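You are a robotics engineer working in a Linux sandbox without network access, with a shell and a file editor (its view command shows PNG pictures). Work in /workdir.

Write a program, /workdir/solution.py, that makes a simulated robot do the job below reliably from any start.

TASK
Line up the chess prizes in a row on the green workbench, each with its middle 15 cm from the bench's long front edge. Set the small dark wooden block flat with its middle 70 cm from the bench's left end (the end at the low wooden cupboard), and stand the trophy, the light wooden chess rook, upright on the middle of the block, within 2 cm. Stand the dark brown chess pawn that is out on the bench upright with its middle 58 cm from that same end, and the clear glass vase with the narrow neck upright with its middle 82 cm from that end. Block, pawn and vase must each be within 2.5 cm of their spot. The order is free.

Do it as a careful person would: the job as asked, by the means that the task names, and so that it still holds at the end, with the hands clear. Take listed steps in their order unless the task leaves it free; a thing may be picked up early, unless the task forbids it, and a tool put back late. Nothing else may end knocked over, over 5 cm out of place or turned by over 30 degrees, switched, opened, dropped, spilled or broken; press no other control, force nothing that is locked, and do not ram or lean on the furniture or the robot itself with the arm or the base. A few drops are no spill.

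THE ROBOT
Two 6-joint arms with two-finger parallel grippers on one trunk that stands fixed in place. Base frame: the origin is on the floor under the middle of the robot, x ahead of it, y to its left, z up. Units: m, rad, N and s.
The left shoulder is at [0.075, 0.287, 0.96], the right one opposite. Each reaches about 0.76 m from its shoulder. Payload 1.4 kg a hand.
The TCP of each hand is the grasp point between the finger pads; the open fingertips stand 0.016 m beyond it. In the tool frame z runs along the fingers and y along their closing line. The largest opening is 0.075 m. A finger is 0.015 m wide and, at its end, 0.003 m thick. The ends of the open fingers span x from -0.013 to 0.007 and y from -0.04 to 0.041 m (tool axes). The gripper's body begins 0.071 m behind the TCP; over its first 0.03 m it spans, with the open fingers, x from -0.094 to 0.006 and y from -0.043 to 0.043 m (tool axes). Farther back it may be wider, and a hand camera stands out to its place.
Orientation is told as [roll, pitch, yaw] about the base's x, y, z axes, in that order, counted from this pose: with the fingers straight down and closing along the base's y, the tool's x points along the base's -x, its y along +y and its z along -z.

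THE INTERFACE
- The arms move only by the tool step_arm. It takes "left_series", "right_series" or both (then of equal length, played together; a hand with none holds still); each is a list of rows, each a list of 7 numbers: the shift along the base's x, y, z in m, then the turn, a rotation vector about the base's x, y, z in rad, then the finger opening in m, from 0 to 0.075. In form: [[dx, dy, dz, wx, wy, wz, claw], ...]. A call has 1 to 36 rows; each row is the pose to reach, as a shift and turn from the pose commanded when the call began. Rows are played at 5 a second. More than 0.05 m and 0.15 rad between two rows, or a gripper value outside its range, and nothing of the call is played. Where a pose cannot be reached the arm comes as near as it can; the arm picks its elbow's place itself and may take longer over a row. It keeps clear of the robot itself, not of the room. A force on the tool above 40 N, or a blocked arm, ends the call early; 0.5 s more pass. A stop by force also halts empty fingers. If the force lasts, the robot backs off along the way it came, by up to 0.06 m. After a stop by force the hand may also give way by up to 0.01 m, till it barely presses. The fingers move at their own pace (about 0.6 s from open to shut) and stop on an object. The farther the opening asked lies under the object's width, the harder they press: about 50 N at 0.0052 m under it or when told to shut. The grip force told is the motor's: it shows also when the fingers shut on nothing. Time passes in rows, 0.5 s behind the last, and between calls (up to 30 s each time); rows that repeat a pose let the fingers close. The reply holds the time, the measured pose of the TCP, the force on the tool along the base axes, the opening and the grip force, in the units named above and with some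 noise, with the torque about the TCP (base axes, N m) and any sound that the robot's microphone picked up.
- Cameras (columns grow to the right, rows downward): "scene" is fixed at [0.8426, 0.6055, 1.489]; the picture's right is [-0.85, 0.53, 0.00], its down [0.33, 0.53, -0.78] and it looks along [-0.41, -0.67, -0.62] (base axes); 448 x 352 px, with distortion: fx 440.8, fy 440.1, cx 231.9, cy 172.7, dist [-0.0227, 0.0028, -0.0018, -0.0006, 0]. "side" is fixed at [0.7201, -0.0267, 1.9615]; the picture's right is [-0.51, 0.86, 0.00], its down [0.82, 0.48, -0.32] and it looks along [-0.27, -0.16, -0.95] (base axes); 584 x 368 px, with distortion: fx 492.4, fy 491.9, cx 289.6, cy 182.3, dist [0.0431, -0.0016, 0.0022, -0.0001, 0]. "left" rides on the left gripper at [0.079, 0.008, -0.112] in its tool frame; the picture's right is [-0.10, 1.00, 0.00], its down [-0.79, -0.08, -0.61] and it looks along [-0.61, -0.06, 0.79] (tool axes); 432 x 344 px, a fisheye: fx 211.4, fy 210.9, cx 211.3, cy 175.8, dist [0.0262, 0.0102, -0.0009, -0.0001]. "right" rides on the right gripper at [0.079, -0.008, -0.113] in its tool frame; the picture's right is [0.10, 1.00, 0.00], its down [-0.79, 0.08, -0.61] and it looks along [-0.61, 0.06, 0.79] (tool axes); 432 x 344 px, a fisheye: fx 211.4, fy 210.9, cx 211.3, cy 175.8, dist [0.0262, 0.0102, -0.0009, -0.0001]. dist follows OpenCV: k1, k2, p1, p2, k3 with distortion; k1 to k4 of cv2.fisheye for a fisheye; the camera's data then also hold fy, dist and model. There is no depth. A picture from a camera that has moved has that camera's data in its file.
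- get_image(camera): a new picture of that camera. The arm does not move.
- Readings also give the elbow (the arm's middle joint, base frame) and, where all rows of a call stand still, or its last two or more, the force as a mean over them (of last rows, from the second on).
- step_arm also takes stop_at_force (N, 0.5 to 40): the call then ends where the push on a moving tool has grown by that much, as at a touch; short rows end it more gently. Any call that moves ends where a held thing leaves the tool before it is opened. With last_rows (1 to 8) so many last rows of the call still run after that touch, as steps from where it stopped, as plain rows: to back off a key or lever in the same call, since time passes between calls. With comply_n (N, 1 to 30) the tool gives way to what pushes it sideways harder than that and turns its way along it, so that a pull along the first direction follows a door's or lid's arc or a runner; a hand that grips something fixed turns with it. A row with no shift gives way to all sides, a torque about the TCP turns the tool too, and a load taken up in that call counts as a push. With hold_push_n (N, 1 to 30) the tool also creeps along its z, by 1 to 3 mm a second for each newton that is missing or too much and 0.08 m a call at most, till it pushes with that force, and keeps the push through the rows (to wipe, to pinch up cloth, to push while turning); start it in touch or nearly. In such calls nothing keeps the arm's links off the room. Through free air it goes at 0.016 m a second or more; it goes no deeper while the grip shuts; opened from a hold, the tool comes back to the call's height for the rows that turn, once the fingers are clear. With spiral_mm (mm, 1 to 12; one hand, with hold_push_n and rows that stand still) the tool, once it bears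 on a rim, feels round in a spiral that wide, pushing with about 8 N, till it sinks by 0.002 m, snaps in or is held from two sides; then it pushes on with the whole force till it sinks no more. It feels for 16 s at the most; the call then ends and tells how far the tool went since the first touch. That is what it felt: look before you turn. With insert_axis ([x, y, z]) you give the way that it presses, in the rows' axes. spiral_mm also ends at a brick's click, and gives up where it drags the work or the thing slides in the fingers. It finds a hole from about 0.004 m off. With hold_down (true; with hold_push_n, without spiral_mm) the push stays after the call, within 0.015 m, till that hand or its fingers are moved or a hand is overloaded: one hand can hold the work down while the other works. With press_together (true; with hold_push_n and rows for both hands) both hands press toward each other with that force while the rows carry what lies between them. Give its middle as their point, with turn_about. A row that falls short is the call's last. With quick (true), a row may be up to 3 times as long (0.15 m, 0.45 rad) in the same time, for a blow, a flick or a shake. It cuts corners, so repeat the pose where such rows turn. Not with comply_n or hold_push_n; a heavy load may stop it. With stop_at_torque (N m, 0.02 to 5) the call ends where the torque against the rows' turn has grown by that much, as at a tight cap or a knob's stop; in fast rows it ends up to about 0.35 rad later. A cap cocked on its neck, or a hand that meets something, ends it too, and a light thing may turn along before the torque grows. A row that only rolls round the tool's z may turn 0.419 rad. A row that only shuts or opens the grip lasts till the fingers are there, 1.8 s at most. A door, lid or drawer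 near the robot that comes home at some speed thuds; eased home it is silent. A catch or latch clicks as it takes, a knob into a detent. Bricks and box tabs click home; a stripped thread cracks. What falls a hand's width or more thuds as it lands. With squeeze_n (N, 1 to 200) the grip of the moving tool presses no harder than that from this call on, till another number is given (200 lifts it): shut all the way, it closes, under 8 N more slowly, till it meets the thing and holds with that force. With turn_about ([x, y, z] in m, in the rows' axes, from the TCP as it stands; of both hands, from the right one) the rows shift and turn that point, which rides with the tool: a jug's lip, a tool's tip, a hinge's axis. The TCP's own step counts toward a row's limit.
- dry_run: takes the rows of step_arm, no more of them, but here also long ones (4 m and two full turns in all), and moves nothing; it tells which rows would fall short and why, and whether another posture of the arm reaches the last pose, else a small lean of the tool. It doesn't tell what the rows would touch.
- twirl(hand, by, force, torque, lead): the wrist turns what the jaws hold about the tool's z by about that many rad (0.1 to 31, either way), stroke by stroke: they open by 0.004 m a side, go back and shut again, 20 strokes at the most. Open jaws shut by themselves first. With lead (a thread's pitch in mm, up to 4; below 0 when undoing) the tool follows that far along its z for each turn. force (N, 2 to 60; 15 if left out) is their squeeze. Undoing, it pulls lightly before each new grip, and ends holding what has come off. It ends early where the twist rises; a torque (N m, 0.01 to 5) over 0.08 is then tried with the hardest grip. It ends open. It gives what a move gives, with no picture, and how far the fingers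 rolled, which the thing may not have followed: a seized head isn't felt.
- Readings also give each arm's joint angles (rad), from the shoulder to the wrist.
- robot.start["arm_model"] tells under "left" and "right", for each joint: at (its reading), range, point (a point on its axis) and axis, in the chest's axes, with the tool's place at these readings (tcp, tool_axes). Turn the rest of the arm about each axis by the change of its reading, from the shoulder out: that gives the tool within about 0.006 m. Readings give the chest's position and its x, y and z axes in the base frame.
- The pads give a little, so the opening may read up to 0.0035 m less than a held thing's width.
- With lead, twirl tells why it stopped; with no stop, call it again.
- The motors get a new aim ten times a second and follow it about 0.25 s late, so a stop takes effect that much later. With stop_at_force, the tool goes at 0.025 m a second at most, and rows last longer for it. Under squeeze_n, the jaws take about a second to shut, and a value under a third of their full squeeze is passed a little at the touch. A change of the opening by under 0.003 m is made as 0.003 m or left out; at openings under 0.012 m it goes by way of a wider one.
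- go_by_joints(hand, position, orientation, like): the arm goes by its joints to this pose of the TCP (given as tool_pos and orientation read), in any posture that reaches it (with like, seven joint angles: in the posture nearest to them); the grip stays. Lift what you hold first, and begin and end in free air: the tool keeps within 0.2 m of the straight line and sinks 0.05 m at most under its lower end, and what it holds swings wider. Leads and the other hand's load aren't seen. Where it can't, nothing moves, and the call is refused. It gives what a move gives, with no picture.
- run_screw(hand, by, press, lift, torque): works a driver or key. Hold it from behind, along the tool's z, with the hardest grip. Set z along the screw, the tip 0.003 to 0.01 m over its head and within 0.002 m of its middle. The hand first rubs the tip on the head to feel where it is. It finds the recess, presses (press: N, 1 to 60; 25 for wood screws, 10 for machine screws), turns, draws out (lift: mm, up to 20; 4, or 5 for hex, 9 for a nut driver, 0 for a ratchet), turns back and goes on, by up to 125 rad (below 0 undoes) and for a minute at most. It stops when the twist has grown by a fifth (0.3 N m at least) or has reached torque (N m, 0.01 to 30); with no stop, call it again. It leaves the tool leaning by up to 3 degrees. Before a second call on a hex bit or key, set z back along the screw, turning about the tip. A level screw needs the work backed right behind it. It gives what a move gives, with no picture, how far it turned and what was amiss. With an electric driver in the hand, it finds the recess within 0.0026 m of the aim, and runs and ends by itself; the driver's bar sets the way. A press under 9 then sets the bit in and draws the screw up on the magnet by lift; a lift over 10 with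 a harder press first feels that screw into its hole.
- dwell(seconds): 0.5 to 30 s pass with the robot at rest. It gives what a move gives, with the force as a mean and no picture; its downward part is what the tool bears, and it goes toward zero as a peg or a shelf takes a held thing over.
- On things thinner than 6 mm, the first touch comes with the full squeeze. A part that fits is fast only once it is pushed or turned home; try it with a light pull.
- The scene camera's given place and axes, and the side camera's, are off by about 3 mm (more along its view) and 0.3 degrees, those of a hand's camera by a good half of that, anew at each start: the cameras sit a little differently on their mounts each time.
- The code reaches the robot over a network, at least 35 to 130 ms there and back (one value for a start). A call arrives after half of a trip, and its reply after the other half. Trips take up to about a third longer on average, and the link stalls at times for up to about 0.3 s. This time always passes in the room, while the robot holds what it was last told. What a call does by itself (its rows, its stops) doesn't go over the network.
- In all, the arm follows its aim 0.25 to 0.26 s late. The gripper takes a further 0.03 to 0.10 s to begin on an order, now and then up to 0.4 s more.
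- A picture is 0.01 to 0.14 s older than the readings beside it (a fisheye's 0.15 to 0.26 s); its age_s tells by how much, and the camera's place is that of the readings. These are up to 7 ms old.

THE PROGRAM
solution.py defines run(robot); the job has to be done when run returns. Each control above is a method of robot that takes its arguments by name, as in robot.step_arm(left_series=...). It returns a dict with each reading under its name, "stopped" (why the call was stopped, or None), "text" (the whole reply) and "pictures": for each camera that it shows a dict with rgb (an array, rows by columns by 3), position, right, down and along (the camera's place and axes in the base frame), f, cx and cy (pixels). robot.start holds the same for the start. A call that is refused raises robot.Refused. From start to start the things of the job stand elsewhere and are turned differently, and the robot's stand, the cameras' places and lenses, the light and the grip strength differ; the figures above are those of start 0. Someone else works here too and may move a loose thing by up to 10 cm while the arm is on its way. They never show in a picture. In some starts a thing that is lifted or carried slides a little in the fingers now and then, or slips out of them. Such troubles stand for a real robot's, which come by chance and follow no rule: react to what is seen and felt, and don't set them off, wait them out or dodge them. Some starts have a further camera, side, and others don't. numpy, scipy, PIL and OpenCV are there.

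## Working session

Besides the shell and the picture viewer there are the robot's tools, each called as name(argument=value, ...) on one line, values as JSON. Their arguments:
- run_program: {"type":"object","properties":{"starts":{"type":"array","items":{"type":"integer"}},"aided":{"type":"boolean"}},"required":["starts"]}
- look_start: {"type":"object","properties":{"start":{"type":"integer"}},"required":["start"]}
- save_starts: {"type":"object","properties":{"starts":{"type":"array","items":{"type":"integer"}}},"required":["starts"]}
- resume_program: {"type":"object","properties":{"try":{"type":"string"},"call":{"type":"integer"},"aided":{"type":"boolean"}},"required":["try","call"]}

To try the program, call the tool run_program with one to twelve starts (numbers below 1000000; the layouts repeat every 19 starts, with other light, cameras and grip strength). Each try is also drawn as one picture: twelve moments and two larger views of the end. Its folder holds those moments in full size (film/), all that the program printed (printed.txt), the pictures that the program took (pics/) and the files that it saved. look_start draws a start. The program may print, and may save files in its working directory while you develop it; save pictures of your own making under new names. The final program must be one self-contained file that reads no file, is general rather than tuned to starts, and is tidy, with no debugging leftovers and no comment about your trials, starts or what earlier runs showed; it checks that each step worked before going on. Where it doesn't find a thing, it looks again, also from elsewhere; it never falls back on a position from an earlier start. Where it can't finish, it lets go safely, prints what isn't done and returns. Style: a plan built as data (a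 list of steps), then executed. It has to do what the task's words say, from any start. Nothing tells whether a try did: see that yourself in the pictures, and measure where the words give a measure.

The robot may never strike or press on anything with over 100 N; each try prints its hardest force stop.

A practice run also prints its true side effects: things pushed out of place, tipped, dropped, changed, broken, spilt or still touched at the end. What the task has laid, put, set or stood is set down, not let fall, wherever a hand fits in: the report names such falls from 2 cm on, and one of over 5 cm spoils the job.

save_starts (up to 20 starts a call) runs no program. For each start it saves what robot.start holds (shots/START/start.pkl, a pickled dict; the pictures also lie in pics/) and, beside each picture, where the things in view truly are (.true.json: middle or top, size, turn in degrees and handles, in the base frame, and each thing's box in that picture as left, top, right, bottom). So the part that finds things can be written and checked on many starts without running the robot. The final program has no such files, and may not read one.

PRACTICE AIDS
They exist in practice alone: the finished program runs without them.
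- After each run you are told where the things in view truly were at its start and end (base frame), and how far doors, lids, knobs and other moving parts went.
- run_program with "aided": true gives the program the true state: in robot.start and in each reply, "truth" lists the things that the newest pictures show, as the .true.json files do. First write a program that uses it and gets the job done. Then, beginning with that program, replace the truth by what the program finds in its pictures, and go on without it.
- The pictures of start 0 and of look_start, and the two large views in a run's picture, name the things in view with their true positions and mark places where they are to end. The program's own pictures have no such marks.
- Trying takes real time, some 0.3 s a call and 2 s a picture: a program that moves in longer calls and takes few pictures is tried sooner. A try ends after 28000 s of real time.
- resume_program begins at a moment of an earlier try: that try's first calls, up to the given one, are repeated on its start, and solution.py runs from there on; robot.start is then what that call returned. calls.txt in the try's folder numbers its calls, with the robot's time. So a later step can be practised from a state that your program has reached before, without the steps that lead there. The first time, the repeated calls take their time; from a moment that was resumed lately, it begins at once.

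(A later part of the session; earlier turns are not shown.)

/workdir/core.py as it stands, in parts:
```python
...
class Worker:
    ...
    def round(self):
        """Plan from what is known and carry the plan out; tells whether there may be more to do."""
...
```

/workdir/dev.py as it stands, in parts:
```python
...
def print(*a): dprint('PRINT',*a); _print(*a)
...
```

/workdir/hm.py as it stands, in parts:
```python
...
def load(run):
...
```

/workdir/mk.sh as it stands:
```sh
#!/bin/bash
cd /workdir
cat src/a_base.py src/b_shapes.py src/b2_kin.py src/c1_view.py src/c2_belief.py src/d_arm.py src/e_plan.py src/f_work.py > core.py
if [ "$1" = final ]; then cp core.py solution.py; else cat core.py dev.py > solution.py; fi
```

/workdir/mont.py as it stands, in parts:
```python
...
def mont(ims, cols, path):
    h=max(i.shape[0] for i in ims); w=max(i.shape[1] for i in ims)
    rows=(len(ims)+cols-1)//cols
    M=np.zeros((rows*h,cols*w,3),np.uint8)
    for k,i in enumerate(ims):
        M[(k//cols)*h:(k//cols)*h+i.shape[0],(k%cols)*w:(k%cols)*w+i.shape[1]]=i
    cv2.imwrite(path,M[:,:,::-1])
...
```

```bash
cd /workdir; cat src/d_arm.py src/e_plan.py
```

```text
# ----------------------------------------------------------------------------- the arms

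class Arm:
    """Moves a hand to true poses, making up for the play of its soft joints."""

    PLAY = np.array([0.003, 0.011, 0.008, 0.006, 0.004, 0.004])
    MAX_ROWS = 36
    FULLY_OPEN = 0.075

    def __init__(self, robot, side, belief):
        self.robot, self.side, self.belief = robot, side, belief
        self.kinematics = belief.kinematics[side]
        self.reply = robot.start
        self.opening = self.FULLY_OPEN
        self.lead = np.zeros(6)

    def reading(self, name):
        return np.array(self.reply[f"{self.side}_{name}"], float)

    @property
    def read_pose(self):
        rotation = Rotation.from_euler("xyz", self.reading("orientation")).as_matrix()
        return pose_of(self.reading("tool_pos"), rotation @ np.diag([-1.0, 1.0, -1.0]))

    @property
    def angles(self):
        return self.reading("joint angles")[self.kinematics.moving]

    @property
    def pose(self):
        return self.belief.hand_error(self.side, self.angles) @ self.read_pose

    @property
    def width(self):
        return float(self.reading("gripper_width"))

    def send(self, steps, **options):
        """Play rows of shifts and turns."""
        before = self.read_pose
        rows = [[*map(float, step), self.opening] for step in steps]
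        self.reply = self.robot.step_arm(**{f"{self.side}_series": rows}, **options)
        self.belief.hand_moved(self.side, motion(before, self.read_pose))
        if self.reply["stopped"]:
            self.lead[:] = 0
            raise Trouble(f"the {self.side} arm {self.reply['stopped']}")

    def follow(self, waypoints, stride=0.025, swing=0.08):
        """Go through the waypoints, so many m and rad a row."""
        aims = self.belief.read_poses(self.side, np.array(waypoints))
        poses = along_path([self.read_pose, *aims], stride, swing)
        for piece in np.array_split(poses, 1 + len(poses) // (self.MAX_ROWS - 2)):
            start = self.read_pose
            angles, jacobians, _ = self.kinematics.inverse(np.array([start, *piece]))
            leads = [self.lead]
            for change in np.diff(angles, axis=0):
                leads.append(np.clip(leads[-1] + 2 * change, -self.PLAY, self.PLAY))
            extra = (jacobians[1:] @ (np.array(leads[1:]) - self.lead)[..., None])[..., 0]
            steps = motion(start, moved(piece, extra[:, :3], extra[:, 3:]))
            self.send([*steps, steps[-1]])
            self.lead = np.clip(leads[-1] + angles[-1] - self.angles, -self.PLAY, self.PLAY)

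    def settle(self, aim, within=0.002):
        """Nudge the hand until it rests at the aim."""
        for _ in range(5):
            miss = motion(self.pose, aim)
            if np.linalg.norm(miss[:3]) < within and np.linalg.norm(miss[3:]) < 12 * within:
                return
            self.follow([aim], stride=0.006)
        if np.linalg.norm(motion(self.pose, aim)[:3]) > within + 0.006:
            raise Trouble(f"the {self.side} hand does not get to its place")

    def touch_down(self):
        """Sink in small steps until something bears the hand, then ease off."""
        stalls = 0
        for _ in range(16):
            height = self.pose[2, 3]
            self.send(2 * [[0, 0, -0.003, 0, 0, 0]])
            stalls = stalls + 1 if height - self.pose[2, 3] < 0.0007 else 0
            if stalls == 2:
                break
        self.send(2 * [[0, 0, 0.005, 0, 0, 0]])

    def set_fingers(self, opening, **options):
        self.opening = float(opening)
        self.send(np.zeros((3, 6)), **options)


# ----------------------------------------------------------------------------- planning

LIFT = 0.012
HOVER = 0.10
STAND_OFFS = (HOVER, 0.075, 0.05, 0.025)
LEAST_GAP = 0.007
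AWKWARD = 6
CRUISING_HEIGHT = BENCH_TOP + 0.22


@dataclass
class Transfer:
    """One step of the plan: in this layout, a hand takes a thing and stands it elsewhere.

    The grip is the hand's pose in the thing's frame, the target the thing's new pose.
    """
    name: str
    side: str
    layout: dict
    grip: np.ndarray
    target: np.ndarray
    cost: float


@dataclass(frozen=True)
class Outlook:
    """A hand looks down on the bench from over its front edge, so far to the robot's left."""
    side: str
    leftward: float
    yaw: float = 0.0
    lean: float = 0.3


def effort(plan):
    return np.inf if plan is None else sum(1.5 + step.cost for step in plan)


def backed(pose, distance):
    """The tool's pose drawn back along its fingers."""
    return pose @ pose_of([0, 0, -distance])


def opening_for(name):
    return min(Arm.FULLY_OPEN, SHAPES[name].grip_width + 0.04)


def crowding(gap):
    """What it costs to pass something this closely."""
    return np.where(gap < LEAST_GAP, np.inf, np.interp(gap, [LEAST_GAP, 0.018, 0.035], [6, 1.5, 0]))


def room_around(name, foot, layout):
    """How far a thing that stood there would be from the others, leaving out what it stands on."""
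    beside = {other: pose for other, pose in without(layout, name).items()
              if pose[2, 3] + SHAPES[other].height > foot[2] + 0.005}
    return clearance(pose_of([foot]), SHAPES[name].cloud, beside)[0]


class Planner:
    """Chooses hands, grips, ways and the order of the transfers."""

    LEANS = np.radians(np.arange(10, 61, 5))
    SPINS = np.radians(np.arange(0, 360, 15))

    def __init__(self, arms, belief):
        self.arms, self.belief = arms, belief
        self.strains = {}

    def spot(self, goal, layout):
        """Where the foot of the goal's thing belongs."""
        if goal.on:
            return layout[goal.on][:3, 3] + SHAPES[goal.on].height * UP
        return self.belief.on_bench(FROM_FRONT_EDGE, goal.from_end)

    def strain(self, side, poses):
        key = side, poses.round(4).tobytes()
        if key not in self.strains:
            self.strains[key] = self.arms[side].kinematics.strain(*self.belief.postures(side, poses))
        return self.strains[key]

    def outlook_pose(self, outlook):
        """The hand's pose for an outlook, drawn in and leaning more as far as its reach demands."""
        changes = np.linspace(0, 1, 16)
        positions = [self.belief.part("front")[0] + 0.03, outlook.leftward, CRUISING_HEIGHT] - np.outer(changes, [0.15, 0, 0])
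        poses = tool_pose(positions, np.full(16, outlook.yaw), outlook.lean + 0.4 * changes)
        return poses[np.argmin(self.strain(outlook.side, poses) + 2 * changes)]

    def visit_costs(self, side, name, hands, others):
        """What it costs to come to each of these poses of the hand and to leave it."""
        cloud = hand_cloud(opening_for(name))
        strain = self.strain(side, hands)
        usable = (strain < 1) & (place(hands, cloud[cloud[:, 2] < -0.02])[..., 2].min(-1) > BENCH_TOP + 0.012)
        costs = np.full(len(hands), np.inf)
        if usable.any():
            hands = hands[usable]
            passed = [hands, moved(hands, 2 * LIFT * UP), *(backed(hands, distance) for distance in STAND_OFFS)]
            gap = np.min([clearance(poses, cloud, others) for poses in passed], 0)
            heading = np.arctan2(hands[:, 1, 1], hands[:, 0, 1]) - np.pi / 2
            askew = 1 - np.cos(heading - self.arms[side].kinematics.bearing(hands[:, :3, 3]))
            costs[usable] = (crowding(gap) + 1.5 * askew + strain[usable] + self.strain(side, moved(hands, LIFT * UP))
                             + self.strain(side, backed(hands, HOVER)))
        return costs

    def transfer(self, name, layout, spot):
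        """The easiest way to stand a thing on a spot, or None."""
        shape, others = SHAPES[name], without(layout, name)
        crowded = float(crowding(room_around(name, spot, layout)))
        if np.isinf(crowded) or clearance(moved(layout[name][None], LIFT * UP), shape.cloud, others)[0] < 0.002:
            return None
        pairs = grid(self.LEANS, self.SPINS[::6] if shape.square else self.SPINS)
        grips = tool_pose(shape.grip_height * UP, pairs[:, 1], pairs[:, 0])
        pairs = grid(self.LEANS, self.SPINS)
        releases = tool_pose(spot + shape.grip_height * UP, pairs[:, 1], pairs[:, 0])
        options = []
        for side in SIDES:
            taking = self.visit_costs(side, name, layout[name] @ grips, others).reshape(len(self.LEANS), -1)
            leaving = self.visit_costs(side, name, releases, others).reshape(len(self.LEANS), -1)
            for row, lean in enumerate(self.LEANS):
                grip = grips.reshape(*taking.shape, 4, 4)[row, taking[row].argmin()]
                release = releases.reshape(*leaving.shape, 4, 4)[row, leaving[row].argmin()]
                poor_view = np.interp(lean, [0.3, 0.7, 1.05], [0, 1.2, 4])
                cost = crowded + taking[row].min() + leaving[row].min() + poor_view
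                if np.isfinite(cost):
                    options.append(Transfer(name, side, layout, grip, release @ np.linalg.inv(grip), cost))
        best = None
        for option in sorted(options, key=lambda option: option.cost)[:5]:
            if best is None or option.cost < best.cost:
                way, cost = self.carrying_way(option)
                if way is not None and (best is None or option.cost + cost < best.cost):
                    best = replace(option, cost=option.cost + cost)
        return best

    def carrying_way(self, transfer):
        """The hand's waypoints that bring a held thing over its target, as low as may be, and their cost."""
        shape = SHAPES[transfer.name]
        cloud = np.concatenate([hand_cloud(shape.grip_width), place(np.linalg.inv(transfer.grip), shape.cloud)])
        start, end = (moved(pose, LIFT * UP) @ transfer.grip for pose in (transfer.layout[transfer.name], transfer.target))
        ways = []
        for rise, surcharge in ((0, 0), (0.022, 1.5), (0.06, 10)):
            level = min(start[2, 3], end[2, 3]) + rise
            first, last = (moved(pose, (level - pose[2, 3]) * UP) for pose in (start, end))
            for way in self.detours(first, last, over_bench=True):
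                ways.append((surcharge, self.stepped(self.stepped(way, end)[::-1], start)[::-1]))
        return self.easiest(transfer.side, ways, cloud, without(transfer.layout, transfer.name))

    @staticmethod
    def stepped(way, end):
        """A level way led on to its end: up shortly before a higher one, straight down to a lower one."""
        climb = end[2, 3] - way[-1][2, 3]
        if climb < 0.005:
            return way + [end] * bool(climb < -0.005)
        back = motion(way[-1], way[-2])
        back *= min(1, 0.065 / (np.linalg.norm(back[:3]) + 1e-9))
        landing = moved(way[-1], back[:3], back[3:])
        return [*way[:-1], landing, moved(landing, climb * UP), end]

    def free_way(self, side, start, end, layout):
        """The waypoints that bring an empty hand to a pose."""
        ways = []
        for rise in (0, 0.06, 0.12):
            drawn_back = [backed(pose, rise) for pose in (start, end)]
            raised = [moved(pose, np.clip(CRUISING_HEIGHT - pose[2, 3], 0, rise + 0.05) * UP) for pose in (start, end)]
            for extra, (first, last) in ((3 * rise, drawn_back), (2 * rise, raised)):
                ways += [(extra, [start, *way, end]) for way in self.detours(first, last, over_bench=False)]
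        way, _ = self.easiest(side, ways, hand_cloud(self.arms[side].opening), layout, spare=0.015)
        if way is None:
            raise Trouble(f"the {side} hand has no free way")
        return way[1:]

    def detours(self, start, end, over_bench):
        """The straight way, and ways that bend aside once or twice."""
        step = motion(start, end)
        aside = np.cross(UP, step[:3]) / (np.linalg.norm(step[:2]) + 1e-9)
        ways = [[start, end]]
        for offset in (0.04, -0.04, 0.08, -0.08, 0.12, -0.12, 0.17, -0.17):
            for shares in ((0.5,), (0.2,), (0.8,), (0.1, 0.9)):
                bends = [moved(start, share * step[:3] + offset * aside, share * step[3:]) for share in shares]
                if not over_bench or all(0.04 < self.belief.from_front(bend[:3, 3]) < 0.23 for bend in bends):
                    ways.append([start, *bends, end])
        return ways

    def easiest(self, side, ways, cloud, layout, spare=0.0):
        """Of ways with a surcharge each, the cheapest that is clear and within reach."""
        def length(way):
            return np.linalg.norm(np.diff(np.array(way)[:, :3, 3], axis=0), axis=1).sum()

        best, least = None, np.inf
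        for cost, way in sorted(((extra + 3 * length(way), way) for extra, way in ways), key=lambda pair: pair[0]):
            if cost >= least:
                break
            poses = along_path(way, 0.015, 0.1)
            gap = clearance(poses, cloud, layout)
            from_ends = np.linalg.norm(poses[:, None, :3, 3] - np.array(way)[[0, -1], :3, 3], axis=-1).min(1)
            cost += crowding(gap - spare + np.interp(from_ends, [0, 0.05], [spare + 0.008, 0])).max()
            if cost < least:
                cost += self.strain(side, poses[::-3]).max()
                if cost < least:
                    best, least = way, cost
        return best, least

    def in_order(self, goals, layout):
        """One transfer for each goal, in their easiest order; None if there is no such order."""
        known = {}

        def search_on(remaining, layout):
            if not remaining:
                return []
            if remaining not in known:
                plans = []
                for goal in remaining:
                    if any(other.name == goal.on for other in remaining):
                        continue
                    first = self.transfer(goal.name, layout, self.spot(goal, layout))
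                    rest = first and search_on(tuple(other for other in remaining if other != goal),
                                               {**layout, goal.name: first.target})
                    if rest is not None:
                        plans.append([first, *rest])
                known[remaining] = min(plans, key=effort, default=None)
            return known[remaining]

        return search_on(tuple(goals), layout)

    def spare_spots(self, name, layout):
        """Free places off the row, the nearest first."""
        row = [goal.from_end for goal in JOB if goal.from_end]
        spots = [self.belief.on_bench(from_front, from_end) for from_front in (0.055, 0.1, 0.15)
                 for from_end in np.arange(min(row) - 0.24, max(row) + 0.25, 0.06)
                 if np.hypot(from_front - FROM_FRONT_EDGE, np.abs(from_end - np.array(row)).min()) > 0.1]
        spots = [spot for spot in spots if room_around(name, spot, layout) > 0.04]
        return sorted(spots, key=lambda spot: np.linalg.norm(spot - layout[name][:3, 3]))

    def with_one_aside(self, goals, layout):
        """Plans that begin by setting one thing aside."""
        for goal in JOB:
            for spot in self.spare_spots(goal.name, layout)[:3] if goal.name in layout else ():
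                first = self.transfer(goal.name, layout, spot)
                rest = first and self.in_order([other for other in JOB if other in goals or other == goal],
                                               {**layout, goal.name: first.target})
                if rest:
                    yield [first, *rest]

    def plan(self, goals, layout):
        """The easiest list of transfers that reaches the goals; else one that reaches some of them."""
        self.strains.clear()
        plan = self.in_order(goals, layout)
        if plan is None or any(step.cost > AWKWARD for step in plan):
            plan = min([plan, *self.with_one_aside(goals, layout)], key=effort)
        singles = (self.in_order([goal], layout) for goal in goals if all(other.name != goal.on for other in goals))
        return plan or next(filter(None, singles), [])
```

```bash
cd /workdir; cat src/f_work.py; cat dev.py; cat fault_drop.py; cat res.py; ./mk.sh final; wc solution.py
```

```text
# ---------------------------------------------------------------------------- the doing

FIRST_SURVEY = (Outlook("left", 0.08, -0.35), Outlook("left", 0.28), Outlook("left", 0.45, 0.1), Outlook("left", 0.6, 0.3),
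                Outlook("right", -0.08, 0.35), Outlook("right", -0.3))
OTHER_SURVEY = (Outlook("left", 0.58, 0.5, 0.45), Outlook("left", 0.4, -0.3), Outlook("left", 0.18, 0.2, 0.5),
                Outlook("right", -0.02, 0.1, 0.45), Outlook("right", -0.2, 0.5, 0.5), Outlook("right", -0.42, -0.3, 0.45))
LAST_SURVEY = (Outlook("left", 0.42, 0.1), Outlook("left", 0.3, -0.3), Outlook("left", 0.08, -0.35), Outlook("right", -0.08, 0.35))
SEARCHES = ((FIRST_SURVEY, 0.26), (OTHER_SURVEY, 0.36))
PARKED = {side: tool_pose([0.27, 0.42 * sign, CRUISING_HEIGHT], 0.45 * sign, 0.3) for side, sign in zip(SIDES, (1, -1))}
SQUEEZE = 25
MOST_ROUNDS = 14


def apart(pose, other):
    return np.linalg.norm(pose[:3, 3] - other[:3, 3])


class Handling:
    """Carries out one transfer."""

    def __init__(self, worker, transfer):
        self.worker, self.transfer = worker, transfer
        self.belief, self.eyes, self.planner = worker.belief, worker.eyes, worker.planner
        self.name, self.shape = transfer.name, SHAPES[transfer.name]
        self.side, self.arm = transfer.side, worker.arms[transfer.side]
        self.grip = self.first_grip = None
        self.resting_place = None

    def run(self):
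        try:
            self.approach()
            self.grasp()
            self.carry()
        finally:
            try:
                if self.grip is not None:
                    self.set_down()
            finally:
                self.withdraw()

    @property
    def held_pose(self):
        return self.arm.pose @ np.linalg.inv(self.grip)

    def sight(self):
        """Look, and tell the hand's pose for the grip, provided that all stands as planned."""
        seen = self.eyes.look(self.side, at=self.name)
        self.worker.check_layout(self.transfer.layout)
        now, planned = self.belief.layout[self.name], self.transfer.layout[self.name]
        if self.shape.square and np.linalg.norm(motion(planned, now)[3:]) > 0.3:
            raise Trouble(f"the {self.name} is turned")
        return pose_of(now[:3, 3], (now if self.shape.square else planned)[:3, :3]) @ self.transfer.grip, self.name in seen

    def approach(self):
        """Come up to the thing along the fingers, looking again at every step."""
        self.arm.opening = opening_for(self.name)
        aim = self.transfer.layout[self.name] @ self.transfer.grip
        self.worker.go(self.side, backed(aim, HOVER))
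        for stand_off in (*STAND_OFFS[1:], 0):
            aim, seen = self.sight()
            if not seen and stand_off < 0.03:
                self.belief.forget(self.name)
                raise Trouble(f"the {self.name} is not to be seen between the fingers")
            self.arm.follow([backed(aim, stand_off)], stride=0.01)
        for _ in range(3):
            aim, _ = self.sight()
            if apart(aim, self.arm.pose) < 0.003:
                break
            self.arm.settle(aim)

    def grasp(self):
        standing = self.belief.layout[self.name]
        self.arm.set_fingers(0, squeeze_n=SQUEEZE)
        if abs(self.arm.width - self.shape.grip_width) > 0.006:
            raise Trouble(f"the fingers did not close on the {self.name} as they should")
        hand = self.arm.pose
        centred = moved(standing, hand[:3, 1] * (hand[:3, 1] @ (hand[:3, 3] - standing[:3, 3])))
        self.grip = np.linalg.inv(centred) @ hand
        self.resting_place = pose_of(centred[:3, 3] * [1, 1, 0] + standing[2, 3] * UP, centred[:3, :3])
        self.belief.forget(self.name)
        self.grip = self.first_grip = self.seen_grip()

    def seen_grip(self):
        """The grip as the hand's camera shows it; the one so far if it shows none."""
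        grip = self.eyes.look_at_held(self.side, self.name, self.grip)
        return self.grip if grip is None else grip

    def check_hold(self):
        """Follow the thing if it has slid in the fingers; tells whether it needs a new grip."""
        if self.arm.width < 0.005:
            raise Trouble(f"the {self.name} slipped out")
        grip = self.seen_grip()
        if apart(np.linalg.inv(grip), np.linalg.inv(self.grip)) > 0.004:
            self.grip = grip
        return apart(np.linalg.inv(self.grip), np.linalg.inv(self.first_grip)) > 0.008

    def carry(self):
        """Bring the thing over its target in short legs, a finger's breadth over what is under it."""
        transfer = self.transfer
        way, _ = self.planner.carrying_way(transfer)
        if way is None:
            raise Trouble(f"there is no free way for the {self.name}")
        stations = np.array(way) @ np.linalg.inv(transfer.grip)
        stations[0] = moved(self.resting_place, (stations[0][2, 3] - transfer.layout[self.name][2, 3]) * UP)
        for station in [stations[0], *along_path(stations, 0.05, 0.3)]:
            self.arm.follow([station @ self.grip], stride=0.01, swing=0.05)
            self.arm.settle(station @ self.grip, within=0.004)
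            grip, slid = self.grip, self.check_hold()
            if self.grip is not grip:
                self.arm.settle(station @ self.grip, within=0.004)
            below = pose_of(station[:3, 3] * [1, 1, 0] + BENCH_TOP * UP, station[:3, :3])
            if room_around(self.name, below[:3, 3], self.belief.layout) > LEAST_GAP:
                self.resting_place = below
                if slid and apart(below, transfer.target) > 0.001:
                    raise Trouble(f"the {self.name} slid in the fingers")
        self.resting_place = self.worker.refreshed(transfer)

    def set_down(self):
        """Lower the thing on its resting place until the hand is borne; a thing that is gone is noted there."""
        arm, rest = self.arm, self.resting_place
        if arm.width < 0.005:
            self.belief.put(self.name, pose_of(self.held_pose[:3, 3] * [1, 1, 0] + BENCH_TOP * UP, rest[:3, :3]), 0.015)
            return
        try:
            over = moved(rest, max(self.held_pose[2, 3] - rest[2, 3], 0.004) * UP) @ self.grip
            arm.settle(over)
            arm.follow([moved(rest, 0.003 * UP) @ self.grip], stride=0.005)
        finally:
            arm.touch_down()
            self.belief.put(self.name, pose_of(self.held_pose[:3, 3] * [1, 1, 0] + rest[2, 3] * UP, upright(self.held_pose[:3, :3])), 0.005)

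    def withdraw(self):
        """Open, back off along the fingers and see how the thing stands."""
        self.arm.set_fingers(opening_for(self.name))
        start = self.arm.pose
        for stand_off in (0.03, HOVER) if start[2, 3] < CRUISING_HEIGHT - 0.03 else ():
            self.arm.follow([backed(start, stand_off)], stride=0.012)
            self.eyes.look(self.side, at=self.name)


class Worker:
    """Surveys, plans and carries out the plan until the job is seen to be done."""

    def __init__(self, robot):
        self.robot, self.belief = robot, Belief(robot.start)
        self.arms = {side: Arm(robot, side, self.belief) for side in SIDES}
        self.eyes = Eyes(robot, self.belief, self.arms)
        self.planner = Planner(self.arms, self.belief)

    def go(self, side, aim):
        arm = self.arms[side]
        arm.follow(self.planner.free_way(side, arm.pose, aim, self.belief.layout), stride=0.04, swing=0.12)

    def park(self, *sides):
        for side in sides:
            if apart(self.arms[side].pose, PARKED[side]) > 0.03:
                self.go(side, PARKED[side])

    def survey(self, outlooks):
        """Look from the fixed camera and from these outlooks; tells what was seen."""
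        self.park(*SIDES)
        seen = self.eyes.look("scene")
        for side, group in itertools.groupby(outlooks, key=lambda outlook: outlook.side):
            self.arms[side].opening = Arm.FULLY_OPEN
            for outlook in group:
                self.go(side, self.planner.outlook_pose(outlook))
                seen |= self.eyes.look(side)
            self.park(side)
        return seen

    def missing(self):
        """What the job needs and the pictures have not shown."""
        edges = [f"bench's {edge} edge" for edge in ("front", "end") if edge not in self.belief.edges_seen]
        return edges + [name for name in SHAPES if name not in self.belief.layout]

    def open_goals(self, share):
        """The goals that are missed by more than a share of their tolerance, or rest on such a one."""
        layout, goals = self.belief.layout, []
        for goal in JOB:
            if (len(self.belief.edges_seen) < 2 or goal.name not in layout or any(other.name == goal.on for other in goals)
                    or np.linalg.norm(layout[goal.name][:3, 3] - self.planner.spot(goal, layout)) > share * goal.tolerance):
                goals.append(goal)
        return goals

    def check_layout(self, planned):
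        for name, pose in planned.items():
            if name not in self.belief.layout or apart(self.belief.layout[name], pose) > 0.015:
                raise Trouble(f"the {name} is not where it was")

    def refreshed(self, transfer):
        """The transfer's target, moved along with its goal's spot by what has been seen since it was planned."""
        goal = next(goal for goal in JOB if goal.name == transfer.name)
        spot = self.planner.spot(goal, {**transfer.layout, **self.belief.layout})
        near = np.linalg.norm(spot - transfer.target[:3, 3]) < 0.03
        return pose_of(spot, transfer.target[:3, :3]) if near else transfer.target

    def round(self):
        """Plan from what is known and carry the plan out; tells whether there may be more to do."""
        for outlooks, depth in SEARCHES:
            if self.missing():
                self.eyes.depth = depth
                self.survey(outlooks)
        layout, goals = self.belief.layout, self.open_goals(0.6)
        if not goals:
            for name in set(SHAPES) - self.survey(LAST_SURVEY):
                self.belief.forget(name)
            return bool(self.open_goals(0.6))
        doable = [goal for goal in goals if {goal.name, goal.on or goal.name} <= set(layout)]
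        plan = self.planner.plan(doable, layout) if len(self.belief.edges_seen) == 2 else []
        for transfer in plan:
            self.survey(())
            self.check_layout(transfer.layout)
            Handling(self, transfer).run()
        return bool(plan)

    def work(self):
        for _ in range(MOST_ROUNDS):
            try:
                if not self.round():
                    break
            except (Trouble, self.robot.Refused) as trouble:
                print(f"Looking and planning anew: {trouble}")
        try:
            self.park(*SIDES)
        except (Trouble, self.robot.Refused) as trouble:
            print(f"The hands are not parked: {trouble}")
        for thing in self.missing():
            print(f"Not found: the {thing}")
        for goal in self.open_goals(1):
            print(f"Not done: the {goal.name} is not in its place")
        if not self.open_goals(1):
            print("Done: block, rook, pawn and vase stand in their places.")


def run(robot):
    Worker(robot).work()


# ======================================================================= development only
import pickle, time, traceback
TRUE_NAMES={'walnut plinth':'block','chess rook':'rook','chess pawn':'pawn','bud vase':'vase'}
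np.set_printoptions(precision=1,suppress=True,linewidth=200)
_dbg=[]; _th={}; _rec=[None]
def dprint(*a): _dbg.append(' '.join(map(str,a)))
class Recorder:
    def __init__(s,robot):
        s._r=robot; s.start=robot.start; s.Refused=robot.Refused; s.log=[('start',robot.start)]; s.tag=''; s.take(robot.start)
    def take(s,r):
        for t in r.get('truth') or []: _th[TRUE_NAMES.get(t['name'],t['name'])]=t
    def __getattr__(s,n):
        def f(**kw):
            r=getattr(s._r,n)(**kw); s.log.append((s.tag,dict(r,_call=n,_args=kw))); s.take(r)
            return r
        return f
def _terr(b,n):
    if n not in _th or n not in b.layout: return ''
    return str(((b.part(n)-_th[n]['centre'])*1000).round().astype(int))
def _berr(b):
    if 'workbench front strip' not in _th: return (b.on_bench(.15,.7)*1000).round()
    t=_th['workbench front strip']['top']; return ((b.on_bench(.15,.7)-[t[0]+.03,t[1]+.2,.8])*1000).round()[:2]
def _wrap(cls,name,after=None,before=None):
    f=getattr(cls,name)
    def g(s,*a,**k):
        if before: before(s,*a,**k)
        r=f(s,*a,**k)
        if after: after(s,r,*a,**k)
        return r
    setattr(cls,name,g)
_ms=[]
_search=search
def search(view,shape,poses,leeway):
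    r=_search(view,shape,poses,leeway); n=[k for k in SHAPES if SHAPES[k] is shape][0]
    _ms.append('%s%s:%s'%(n[0],'' if len(poses)==441 else 'H' if len(poses)==16 else '*','-' if r is None else '%.2f'%r.match)); return r
def _snap(s,*a,**k):
    R=_rec[0]; R.log[-1][1]['_belief']=(s.belief.state.copy(),s.belief.spread.astype(np.float32),dict(s.belief.rotations),set(s.belief.edges_seen))
_wrap(Eyes,'take_picture',lambda s,r,*a:_snap(s))
def _alook(s,r,camera,at=None):
    b=s.belief; _rec[0].log[-1][1]['_pose']=s.view.pose
    dprint(len(_rec[0].log)-1,'look',camera,' '.join(_ms),'|',' '.join(n[0]+_terr(b,n) for n in sorted(r)),'| bench',_berr(b),np.degrees(b.part(camera+' joints')) if camera in SIDES else ''); _ms.clear()
_wrap(Eyes,'look',_alook)
def _aheld(s,r,side,name,grip):
    _rec[0].log[-1][1].update(_pose=s.view.pose,_grip=grip,_name=name); hand=s.arms[side].pose; t=_th.get(name)
    d=None if r is None else motion(hand@np.linalg.inv(grip),hand@np.linalg.inv(r))
    own=hand@np.linalg.inv(grip)
    dprint(len(_rec[0].log)-1,'held',' '.join(_ms),'w %.1f'%(s.arms[side].width*1000),'change',None if d is None else ((d[:3]*1000).round(),np.degrees(d[3:]).round()),'z %.0f'%(own[2,3]*1000-800),
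           ('true dz %.0f dxy %s tilt %s'%(t['foot_top_z'][0]*1000-800,((place(own,SHAPES[name].middle[None])[0]-t['centre'])*1000).round()[:2],t['tilt'])) if t else ''); _ms.clear()
_wrap(Eyes,'look_at_held',_aheld)
def _d(s):
    g=s.layout[s.name]@s.grip; r=s.target@s.grip; y=lambda g:np.degrees(np.arctan2(-g[0,1],g[1,1]))
    return '%s %s L%.0f y%.0f>%.0f c%.1f'%(s.name,s.side[0],np.degrees(np.arccos(-g[2,2])),y(g),y(r),s.cost)
_wrap(Planner,'plan',lambda s,r,*a:dprint('PLAN',' | '.join(map(_d,r))))
def _tagger(ph):
    def f(s,*a):
        _rec[0].tag=ph+' '+s.name; dprint('--',ph,s.name,'t',s.arm.reply['time_s'])
    return f
for _p in ('approach','grasp','carry','set_down','withdraw'): _wrap(Handling,_p,before=_tagger(_p))
def _sv(s,o): _rec[0].tag='survey'
_wrap(Worker,'survey',before=_sv)
def _note(s,kind,*a): _rec[0].log[-1][1].setdefault('_meas',[]).append((kind,*a))
def _ti(s,name,sg):
    T=np.linalg.inv(s.view.pose); _note(s,'thing',name,place(T@sg.pose,SHAPES[name].middle[None])[0],T[:3,:3]@sg.spread@T[:3,:3].T,sg.match,(T@sg.pose)[:3,2])
_wrap(Eyes,'take_in',before=_ti)
_fb=find_border
def find_border(view,origin,along,inward,spans,leeway):
    r=_fb(view,origin,along,inward,spans,leeway)
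    if r is not None: _note(None,'front' if abs(along[1])>.5 else 'end',place(np.linalg.inv(view.pose),r),origin[2])
    return r
_print=print
def print(*a): dprint('PRINT',*a); _print(*a)
def run(robot):
    R=_rec[0]=Recorder(robot); t0=time.process_time()
    try: Worker(R).work()
    except Exception: dprint(traceback.format_exc()); _print(traceback.format_exc()[-600:])
    finally:
        dprint('cpu',time.process_time()-t0)
        pickle.dump(R.log,open('log.pkl','wb')); open('dbg.txt','w').write('\n'.join(_dbg)+'\n')


# ---- fault injection: every thing is let go once in mid-carry
_dropped=set(); _legs={}
_send=Arm.send
def _fsend(s,steps,**o):
    tag=_rec[0].tag.split()
    if tag[0]=='carry' and len(steps)>=5 and tag[1] not in _dropped and np.linalg.norm(steps[-1][:2])>0.015:
        n=tag[1]; _legs[n]=_legs.get(n,0)+1; z=s.pose[2,3]-0.8-SHAPES[n].grip_height
        if (z>0.026 if n=='rook' else _legs[n]>=1+int(s.robot.start['left_tool_pos'][0]*1e4)%2):
            _dropped.add(n); dprint('FAULT drop',n,'at',round(z*1000)); before=s.read_pose; w=s.width
            rows=[[*map(float,st),(w+0.006 if k in (1,2) else 0.0)] for k,st in enumerate(steps)]
            s.reply=s.robot.step_arm(**{f"{s.side}_series":rows}); s.belief.hand_moved(s.side,motion(before,s.read_pose))
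            if s.reply['stopped']: s.lead[:]=0; raise Trouble(s.reply['stopped'])
            return
    return _send(s,steps,**o)
Arm.send=_fsend
# short look at a batch of runs
import sys,glob,re,pickle,numpy as np
TN={'walnut plinth':'block','chess rook':'rook','chess pawn':'pawn','bud vase':'vase'}
for d in sorted(glob.glob('runs/%s_start*'%sys.argv[1]),key=lambda d:int(d.split('start')[1])):
    t=open(d+'/dbg.txt').read().split('\n'); th={}
    for _,r in pickle.load(open(d+'/log.pkl','rb')):
        for x in r.get('truth') or []: th[TN.get(x['name'],x['name'])]=x
    e=''
    if th:
        s=th['workbench front strip']['top']; c={k:np.array(th[k]['centre']) for k in TN.values()}
        g={'block':[s[0]+.03,s[1]+.2,.81],'pawn':[s[0]+.03,s[1]+.32,.824],'vase':[s[0]+.03,s[1]+.08,.875],'rook':c['block']+[0,0,.038]}
        e=' '.join('%s(%d,%d)%s'%(k[0],*((c[k]-g[k])[:2]*1000).round(),'!Z' if abs((c[k]-g[k])[2])>.003 else '') for k in c)
    low=[float(m.group(1)) for l in t for m in [re.search(r' z (1\d|3\d) true dz (-?\d+)',l) and re.search(r'true dz (-?\d+)',l)] if m]
    print(d[5:],e,'lowest carry',min(low,default=None),t[-2][:9],'|',re.sub(r' y\S+','',([l for l in t if l.startswith('PLAN')]+[''])[0][5:]))
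    for l in t:
        if re.match('PRINT (?!Done)|Traceback|.*Error',l): print('    ',l[:150])
 1397  7372 66486 solution.py
```

run_program(starts=[100,101,102,103,104,105], aided=false)

```text
start 100: the program ran to its end; ended at 282 s after 215 calls; force stops 0; side effects: none; picture: runs/014_start100/film.png
truly, at the start (base frame, m): walnut plinth middle [0.469, -0.23, 0.81], turned -13.0 degrees; chess rook middle [0.481, -0.032, 0.828], turned -164.0 degrees; walnut plinth top top [0.469, -0.23, 0.819], turned -25.0 degrees; chess pawn middle [0.508, 0.383, 0.824], turned -68.0 degrees; bud vase middle [0.524, -0.137, 0.875], turned -39.0 degrees
truly, at the end (base frame, m): walnut plinth middle [0.553, 0.046, 0.81], turned 16.0 degrees; workbench front strip top [0.525, -0.15, 0.8], turned -90.0 degrees; chess rook middle [0.555, 0.043, 0.848], turned -149.0 degrees; walnut plinth top top [0.553, 0.046, 0.819], turned 4.0 degrees; chess pawn middle [0.553, 0.165, 0.824], turned -98.0 degrees; bud vase middle [0.556, -0.073, 0.875], turned -24.0 degrees
truly, parts that move: right turn button turns from 0 (shut) to 90 (open) degrees: -0 at the start, -0 to -0 on the way, -0 at the end; left turn button turns from 0 (shut) to 90 (open) degrees: 0 at the start, 0 to 0 on the way, 0 at the end; left outlet switch turns from -12 (shut) to 12 (open) degrees: -12 at the start, -12 to -12 on the way, -12 at the end
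Done: block, rook, pawn and vase stand in their places.

start 101: the program ran to its end; ended at 211 s after 186 calls; force stops 0; side effects: none; picture: runs/014_start101/film.png
truly, at the start (base frame, m): walnut plinth middle [0.449, -0.26, 0.81], turned 147.0 degrees; workbench front strip top [0.475, -0.15, 0.8], turned -90.0 degrees; chess rook middle [0.364, 0.042, 0.828], turned -75.0 degrees; walnut plinth top top [0.449, -0.26, 0.819], turned 135.0 degrees; chess pawn middle [0.438, 0.206, 0.824], turned 60.0 degrees; bud vase middle [0.545, -0.271, 0.875], turned -67.0 degrees
truly, at the end (base frame, m): walnut plinth middle [0.504, 0.041, 0.81], turned -135.0 degrees; workbench front strip top [0.475, -0.15, 0.8], turned -90.0 degrees; chess rook middle [0.506, 0.039, 0.848], turned -58.0 degrees; walnut plinth top top [0.504, 0.041, 0.819], turned -147.0 degrees; chess pawn middle [0.504, 0.165, 0.824], turned 60.0 degrees; bud vase middle [0.503, -0.072, 0.875], turned -42.0 degrees
truly, parts that move: blue motor shaft turns from 0 (shut) to 360 (open) degrees: 0 at the start, 0 to 0 on the way, 0 at the end; right turn button turns from 0 (shut) to 90 (open) degrees: -0 at the start, -0 to -0 on the way, -0 at the end; left turn button turns from 0 (shut) to 90 (open) degrees: 0 at the start, 0 to 0 on the way, 0 at the end
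Done: block, rook, pawn and vase stand in their places.

start 102: the program ran to its end; ended at 221 s after 187 calls; force stops 0; side effects: none; picture: runs/014_start102/film.png
truly, at the start (base frame, m): walnut plinth middle [0.537, -0.264, 0.81], turned 164.0 degrees; workbench front strip top [0.575, -0.2, 0.8], turned -90.0 degrees; chess rook middle [0.599, -0.095, 0.828], turned -127.0 degrees; walnut plinth top top [0.537, -0.264, 0.819], turned 152.0 degrees; chess pawn middle [0.466, 0.294, 0.824], turned 65.0 degrees; bud vase middle [0.662, -0.295, 0.875], turned -83.0 degrees
truly, at the end (base frame, m): walnut plinth middle [0.601, -0.003, 0.81], turned 178.0 degrees; workbench front strip top [0.575, -0.2, 0.8], turned -90.0 degrees; chess rook middle [0.604, -0.002, 0.848], turned -142.0 degrees; walnut plinth top top [0.601, -0.003, 0.819], turned 166.0 degrees; chess pawn middle [0.604, 0.114, 0.824], turned 49.0 degrees; bud vase middle [0.601, -0.121, 0.875], turned -67.0 degrees
truly, parts that move: right turn button turns from 0 (shut) to 90 (open) degrees: -0 at the start, -0 to -0 on the way, -0 at the end; left turn button turns from 0 (shut) to 90 (open) degrees: 0 at the start, 0 to 0 on the way, 0 at the end
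Done: block, rook, pawn and vase stand in their places.

start 103: the program ran to its end; ended at 235 s after 196 calls; force stops 0; side effects: none; picture: runs/014_start103/film.png
truly, at the start (base frame, m): walnut plinth middle [0.496, -0.172, 0.81], turned -53.0 degrees; workbench front strip top [0.475, -0.2, 0.8], turned -90.0 degrees; chess rook middle [0.417, 0.031, 0.828], turned -38.0 degrees; walnut plinth top top [0.496, -0.172, 0.819], turned -65.0 degrees; chess pawn middle [0.378, 0.274, 0.824], turned -25.0 degrees; bud vase middle [0.551, -0.311, 0.875], turned -22.0 degrees
truly, at the end (base frame, m): walnut plinth middle [0.501, 0.001, 0.81], turned 0.0 degrees; workbench front strip top [0.475, -0.2, 0.8], turned -90.0 degrees; chess rook middle [0.503, 0.0, 0.848], turned -38.0 degrees; walnut plinth top top [0.501, 0.001, 0.819], turned -12.0 degrees; chess pawn middle [0.502, 0.118, 0.824], turned -56.0 degrees; bud vase middle [0.503, -0.122, 0.875], turned -7.0 degrees
truly, parts that move: blue motor shaft turns from 0 (shut) to 360 (open) degrees: 0 at the start, 0 to 0 on the way, 0 at the end; right turn button turns from 0 (shut) to 90 (open) degrees: -0 at the start, -0 to -0 on the way, -0 at the end; left turn button turns from 0 (shut) to 90 (open) degrees: 0 at the start, 0 to 0 on the way, 0 at the end
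Looking and planning anew: the block is not where it was
Done: block, rook, pawn and vase stand in their places.

start 104: the program ran to its end; ended at 218 s after 189 calls; force stops 0; side effects: none; picture: runs/014_start104/film.png
truly, at the start (base frame, m): walnut plinth middle [0.42, -0.248, 0.81], turned 128.0 degrees; workbench front strip top [0.425, -0.2, 0.8], turned -90.0 degrees; chess rook middle [0.458, -0.117, 0.828], turned -104.0 degrees; walnut plinth top top [0.42, -0.248, 0.819], turned 116.0 degrees; chess pawn middle [0.394, 0.265, 0.824], turned 164.0 degrees; bud vase middle [0.484, -0.394, 0.875], turned 108.0 degrees; big cardboard offcut middle [0.645, 0.119, 0.802], turned -88.0 degrees
truly, at the end (base frame, m): walnut plinth middle [0.45, -0.002, 0.81], turned 120.0 degrees; workbench front strip top [0.425, -0.2, 0.8], turned -90.0 degrees; chess rook middle [0.449, -0.001, 0.848], turned -104.0 degrees; walnut plinth top top [0.45, -0.002, 0.819], turned 108.0 degrees; chess pawn middle [0.45, 0.117, 0.824], turned 135.0 degrees; bud vase middle [0.454, -0.119, 0.875], turned 152.0 degrees; motor lead middle [0.628, 0.572, 0.811]; super glue tube middle [0.649, -0.498, 0.805], turned 118.0 degrees; motor lead connector middle [0.665, 0.416, 0.805], turned -32.0 degrees
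truly, parts that move: right turn button turns from 0 (shut) to 90 (open) degrees: -0 at the start, -0 to -0 on the way, -0 at the end; blue motor shaft turns from 0 (shut) to 360 (open) degrees: 0 at the start, 0 to 0 on the way, 0 at the end; left turn button turns from 0 (shut) to 90 (open) degrees: 0 at the start, 0 to 0 on the way, 0 at the end
Done: block, rook, pawn and vase stand in their places.

start 105: the program ran to its end; ended at 210 s after 184 calls; force stops 0; side effects: none; picture: runs/014_start105/film.png
truly, at the start (base frame, m): walnut plinth middle [0.385, -0.249, 0.81], turned 41.0 degrees; workbench front strip top [0.475, -0.2, 0.8], turned -90.0 degrees; chess rook middle [0.413, -0.024, 0.828], turned -77.0 degrees; walnut plinth top top [0.385, -0.249, 0.819], turned 29.0 degrees; chess pawn middle [0.496, 0.324, 0.824], turned 177.0 degrees; bud vase middle [0.571, -0.148, 0.875], turned -129.0 degrees
truly, at the end (base frame, m): walnut plinth middle [0.502, -0.001, 0.81], turned 45.0 degrees; workbench front strip top [0.475, -0.2, 0.8], turned -90.0 degrees; chess rook middle [0.501, 0.0, 0.848], turned -92.0 degrees; walnut plinth top top [0.502, -0.001, 0.819], turned 33.0 degrees; chess pawn middle [0.502, 0.119, 0.824], turned 163.0 degrees; bud vase middle [0.504, -0.12, 0.875], turned -130.0 degrees
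truly, parts that move: right turn button turns from 0 (shut) to 90 (open) degrees: -0 at the start, -0 to -0 on the way, -0 at the end; blue motor shaft turns from 0 (shut) to 360 (open) degrees: 0 at the start, 0 to 0 on the way, 0 at the end; left turn button turns from 0 (shut) to 90 (open) degrees: 0 at the start, 0 to 0 on the way, 0 at the end; left outlet switch turns from -12 (shut) to 12 (open) degrees: -12 at the start, -12 to -12 on the way, -12 at the end
Done: block, rook, pawn and vase stand in their places.
```

```bash
cd /workdir; cp solution.py safe_v1.py; cp -r src src_v1; cat replay.py; echo ------; cat ov.py; echo ------; cat lie.py; echo ------; cat tplan.py; echo -----; cat mont.py; ls runs | tail -30; du -sh runs; df -h . | tail -1
```

```text
# feed logged pictures through Eyes
import sys,types,pickle
exec(open('solution.py').read())
run_=sys.argv[1]; N=int(sys.argv[2])
L=pickle.load(open(run_+'/log.pkl','rb'))
class Fake:
    start=L[0][1]; Refused=RuntimeError
    def get_image(s,camera): return s.cur
F=Fake(); R=_rec[0]=Recorder(F); W=Worker(R)
for n,(tag,r) in enumerate(L[1:N],1):
    if 'left_tool_pos' in r:
        for a in W.arms.values():
            b=a.read_pose; a.reply=r; W.belief.hand_moved(a.side,motion(b,a.read_pose))
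    elif r.get('pictures'):
        F.cur=r; t=time.time(); W.eyes.look(r['_args']['camera'],at=(tag.split()+[''])[1]); _print(n,tag,_dbg[-1],'%.2fs'%(time.time()-t))
------
# overlay: ov.py RUN name idx...
import sys,pickle,types
exec(open('core.py').read())
from mont import mont
L=pickle.load(open(sys.argv[1]+'/log.pkl','rb')); name=sys.argv[2]; ims=[]
TN={'block':'walnut plinth','rook':'chess rook','pawn':'chess pawn','vase':'bud vase'}
st=L[0][1]; b=Belief(st); rb=types.SimpleNamespace(start=st); arms={s:Arm(rb,s,b) for s in SIDES}; E=Eyes(rb,b,arms); sh=SHAPES[name]
for n in map(int,sys.argv[3:]):
    r=L[n][1]; (c,p),=r['pictures'].items(); b.state,b.spread,b.rotations,_=r['_belief']
    last=[x for _,x in L[:n] if 'left_tool_pos' in x][-1]
    for a in arms.values(): a.reply=last
    rb.get_image=lambda camera:r; E.take_picture(c); v=E.view
    if '_grip' in r: T=v.pose@np.linalg.inv(E.mounts[c])@np.linalg.inv(r['_grip'])
    elif name in b.layout: T=b.layout[name]
    else:
        t=[t for _,x in L[:n+1] for t in x.get('truth') or [] if t['name']==TN[name]][-1]; T=pose_of([*t['centre'][:2],t['foot_top_z'][0]],turn([0,0,np.radians(t['yaw'])]))
    v=E.view_of(name,place(T,sh.middle[None])[0])
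    s=fit_outline(v,sh,T,[.01,.01,.01,.04,.04,.1 if sh.square else .001]); P,px,nn=outline(v,sh,s.pose); off,w=v.edges(px,nn,3,sh.glass)
    c0=px.mean(0); k=270/np.ptp(px,axis=0).max(); M=np.array([[k,0,200-c0[0]*k],[0,k,200-c0[1]*k]])
    im=cv2.warpAffine(np.clip(p['rgb']*1.3,0,255).astype(np.uint8),M,(400,400),flags=cv2.INTER_CUBIC); u=cv2.warpAffine(v.usable,M,(400,400))<0.5
    im[u]=(im[u]*0.7+[0,0,60]).astype(np.uint8); f=lambda q:tuple((q*k+M[:,2]).round().astype(int))
    for q,o,ww,m in zip(px,off,w,nn):
        cv2.circle(im,f(q),1,(255,255,255),-1)
        if ww: cv2.circle(im,f(q+o*m),2,(255,0,0) if ww==1 else (255,255,0),-1)
    cv2.putText(im,'%d m%.2f l%.2f'%(n,s.match,likeness(v,sh,s.pose[None])[0]),(5,20),0,0.6,(255,255,0),2); ims.append(im)
mont(ims,4,'v/p.png')
------
from tplan import *
np.set_printoptions(precision=2,suppress=True,linewidth=200)
W=setup(0); K=W.arms['right'].kinematics; print(K.low,K.high,K.rest)
cloud=hand_cloud(.05); body=cloud[cloud[:,2]<-.02]
for x,y in ((.40,-.05),(.47,-.06),(.55,0.),(.42,.2)):
  print('at',x,y,' rows: lean, cols: heading -180..165; L/R/B = which hand reaches')
  for lean in (-50,-40,-30,-20,0,20,30,40,50,60):
    yaws=np.radians(np.arange(-180,180,15)); P=tool_pose([x,y,.82],yaws,np.full(24,np.radians(lean)))
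    ok=[W.planner.strain(s,P)<1 for s in SIDES]
    print('%4d'%lean,''.join('.LRB'[a+2*b] for a,b in zip(*ok)),'body %.0f tips %.0f'%((place(P[0],body)[:,2].min()-.82)*1000,(place(P[0],cloud[cloud[:,2]>-.02])[:,2].min()-.82)*1000))
------
# plan on true layouts (optionally with a thing moved)
import sys,pickle,json,time,types,glob
exec(open('core.py').read())
TN={'walnut plinth':'block','chess rook':'rook','chess pawn':'pawn','bud vase':'vase'}
def setup(k):
    st=pickle.load(open(f'shots/{k}/start.pkl','rb')); th={}
    for f in glob.glob(f'shots/{k}/pics/*.true.json'):
        for t in json.load(open(f))['things']: th[TN.get(t['name'],t['name'])]=t
    W=Worker(types.SimpleNamespace(start=st)); b=W.belief; s=th['workbench front strip']['top']
    b.part('front')[0]=s[0]-.12; b.part('end')[0]=s[1]+.9; b.edges_seen={'front','end'}
    for n in SHAPES:
        if n not in th: return None
        b.put(n,pose_of([*th[n]['centre'][:2],.8],turn([0,0,np.radians(th[n]['yaw'])])),.002)
    return W
def d(W,s):
    g=s.layout[s.name]@s.grip; way,_=W.planner.carrying_way(s); h=max((w@np.linalg.inv(s.grip))[2,3] for w in way)-.8
    return '%s %s L%.0f c%.1f h%.0f'%(s.name,s.side[0],np.degrees(np.arccos(-g[2,2])),s.cost,h*1000)
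if __name__=='__main__':
    rng=np.random.default_rng(int(sys.argv[1]))
    for k in map(int,sys.argv[2:]):
        W=setup(k)
        if not W: continue
        b=W.belief
        if sys.argv[1]!='0':
            for n in SHAPES:
                for _ in range(30):
                    a=rng.uniform(0,6.28); p=moved(b.layout[n],rng.uniform(.04,.1)*np.array([np.cos(a),np.sin(a),0]),[0,0,rng.uniform(-.5,.5)])
                    if .02<b.from_front(p[:3,3])<.23 and room_around(n,p[:3,3],b.layout)>.02: b.put(n,p,.002); break
        t=time.time(); P=W.planner.plan(list(JOB),b.layout)
        print(k,'%.0fs'%(time.time()-t),'INCOMPLETE' if len(P)<4 else '',' | '.join(d(W,s) for s in P),flush=True)
-----
import pickle, sys, cv2, numpy as np
def mont(ims, cols, path):
    h=max(i.shape[0] for i in ims); w=max(i.shape[1] for i in ims)
    rows=(len(ims)+cols-1)//cols
    M=np.zeros((rows*h,cols*w,3),np.uint8)
    for k,i in enumerate(ims):
        M[(k//cols)*h:(k//cols)*h+i.shape[0],(k%cols)*w:(k%cols)*w+i.shape[1]]=i
    cv2.imwrite(path,M[:,:,::-1])
if __name__=='__main__':
    cam=sys.argv[1]; ids=list(map(int,sys.argv[3:]))
    ims=[]
    for i in ids:
        s=pickle.load(open(f'shots/{i}/start.pkl','rb'))
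        if cam in s['pictures']:
            im=s['pictures'][cam]['rgb'].copy()
            cv2.putText(im,str(i),(5,20),0,0.7,(255,255,0),2); ims.append(im)
    mont(ims,4 if cam!='side' else 3,sys.argv[2])
011_start36
011_start37
011_start38
011_start39
011_start43
011_start45
012_start40
012_start41
012_start42
012_start44
012_start46
012_start47
012_start48
012_start49
012_start50
012_start51
012_start52
012_start53
013_start54
013_start55
013_start56
013_start57
013_start58
013_start59
014_start100
014_start101
014_start102
014_start103
014_start104
014_start105
4.3G	runs
/dev/vda        252G  5.8G   76G   8% /
```

```bash
cd /workdir; cat > ly0.py <<'E'
import pickle,sys,numpy as np
for k in range(54,60):
    L=pickle.load(open(f'runs/013_start{k}/log.pkl','rb')); last={}
    n={}
    for i,(tag,r) in enumerate(L):
        for t in r.get('truth') or []:
            if t['name'] in('chess rook','chess pawn','bud vase') and t.get('tilt',0)>30:
                key=(tuple(np.round(t['centre'],2)),)
                n[t['name']]=n.get(t['name'],0)+('_pose' in r)
                if last.get(t['name'])!=key: print(k,i,tag,{a:b for a,b in t.items() if a!='box'}); last[t['name']]=key
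    print(k,n)
E
python ly0.py | cut -c1-330
```

```text
54 148 carry rook {'name': 'chess rook', 'centre': [0.464, -0.086, 0.814], 'size': [0.031, 0.031, 0.056], 'yaw': -109.0, 'tilt': 93, 'foot_top_z': [0.797, 0.831]}
54 253 carry vase {'name': 'chess rook', 'centre': [0.461, -0.071, 0.814], 'size': [0.031, 0.031, 0.056], 'yaw': -106.0, 'tilt': 93, 'foot_top_z': [0.791, 0.837]}
54 256 set_down vase {'name': 'chess rook', 'centre': [0.463, -0.062, 0.814], 'size': [0.031, 0.031, 0.056], 'yaw': -110.0, 'tilt': 93, 'foot_top_z': [0.792, 0.836]}
54 {'chess rook': 39}
55 140 carry pawn {'name': 'chess pawn', 'centre': [0.371, 0.178, 0.81], 'size': [0.027, 0.027, 0.048], 'yaw': 97.0, 'tilt': 99, 'foot_top_z': [0.791, 0.829]}
55 {'chess pawn': 70}
56 46 carry pawn {'name': 'chess pawn', 'centre': [0.509, 0.123, 0.827], 'size': [0.027, 0.027, 0.048], 'yaw': 70.0, 'tilt': 34, 'foot_top_z': [0.799, 0.855]}
56 176 carry rook {'name': 'chess rook', 'centre': [0.465, 0.052, 0.814], 'size': [0.031, 0.031, 0.056], 'yaw': 34.0, 'tilt': 93, 'foot_top_z': [0.791, 0.837]}
56 {'chess pawn': 1, 'chess rook': 117}
57 114 carry rook {'name': 'chess rook', 'centre': [0.508, -0.074, 0.814], 'size': [0.031, 0.031, 0.056], 'yaw': 57.0, 'tilt': 93, 'foot_top_z': [0.791, 0.837]}
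57 {'chess rook': 52}
58 115 carry rook {'name': 'chess rook', 'centre': [0.392, 0.026, 0.814], 'size': [0.031, 0.031, 0.056], 'yaw': 9.0, 'tilt': 93, 'foot_top_z': [0.793, 0.835]}
58 117 carry rook {'name': 'chess rook', 'centre': [0.367, 0.028, 0.814], 'size': [0.031, 0.031, 0.056], 'yaw': 172.0, 'tilt': 93, 'foot_top_z': [0.796, 0.832]}
58 {'chess rook': 150}
59 {}
```

```bash
cd /workdir; cat > ly1.py <<'E'
import pickle,sys,numpy as np,cv2
from mont import mont
ims=[]
for k,name in ((54,'chess rook'),(55,'chess pawn'),(56,'chess rook'),(57,'chess rook'),(58,'chess rook')):
    L=pickle.load(open(f'runs/013_start{k}/log.pkl','rb')); idx=[]
    for i,(tag,r) in enumerate(L):
        if '_pose' in r and 'scene' not in r['pictures'] and any(t['name']==name and t.get('tilt',0)>80 for t in r.get('truth') or []): idx.append(i)
    for i in [idx[j] for j in (0,2,5,len(idx)//2)]:
        (c,p),=L[i][1]['pictures'].items(); im=p['rgb'].copy(); cv2.putText(im,f'{k} {i} {L[i][0]}',(5,20),0,.6,(255,255,0),2); ims.append(im)
mont(ims,4,'v/p.png')
E
python ly1.py
```

```text
(no output)
```

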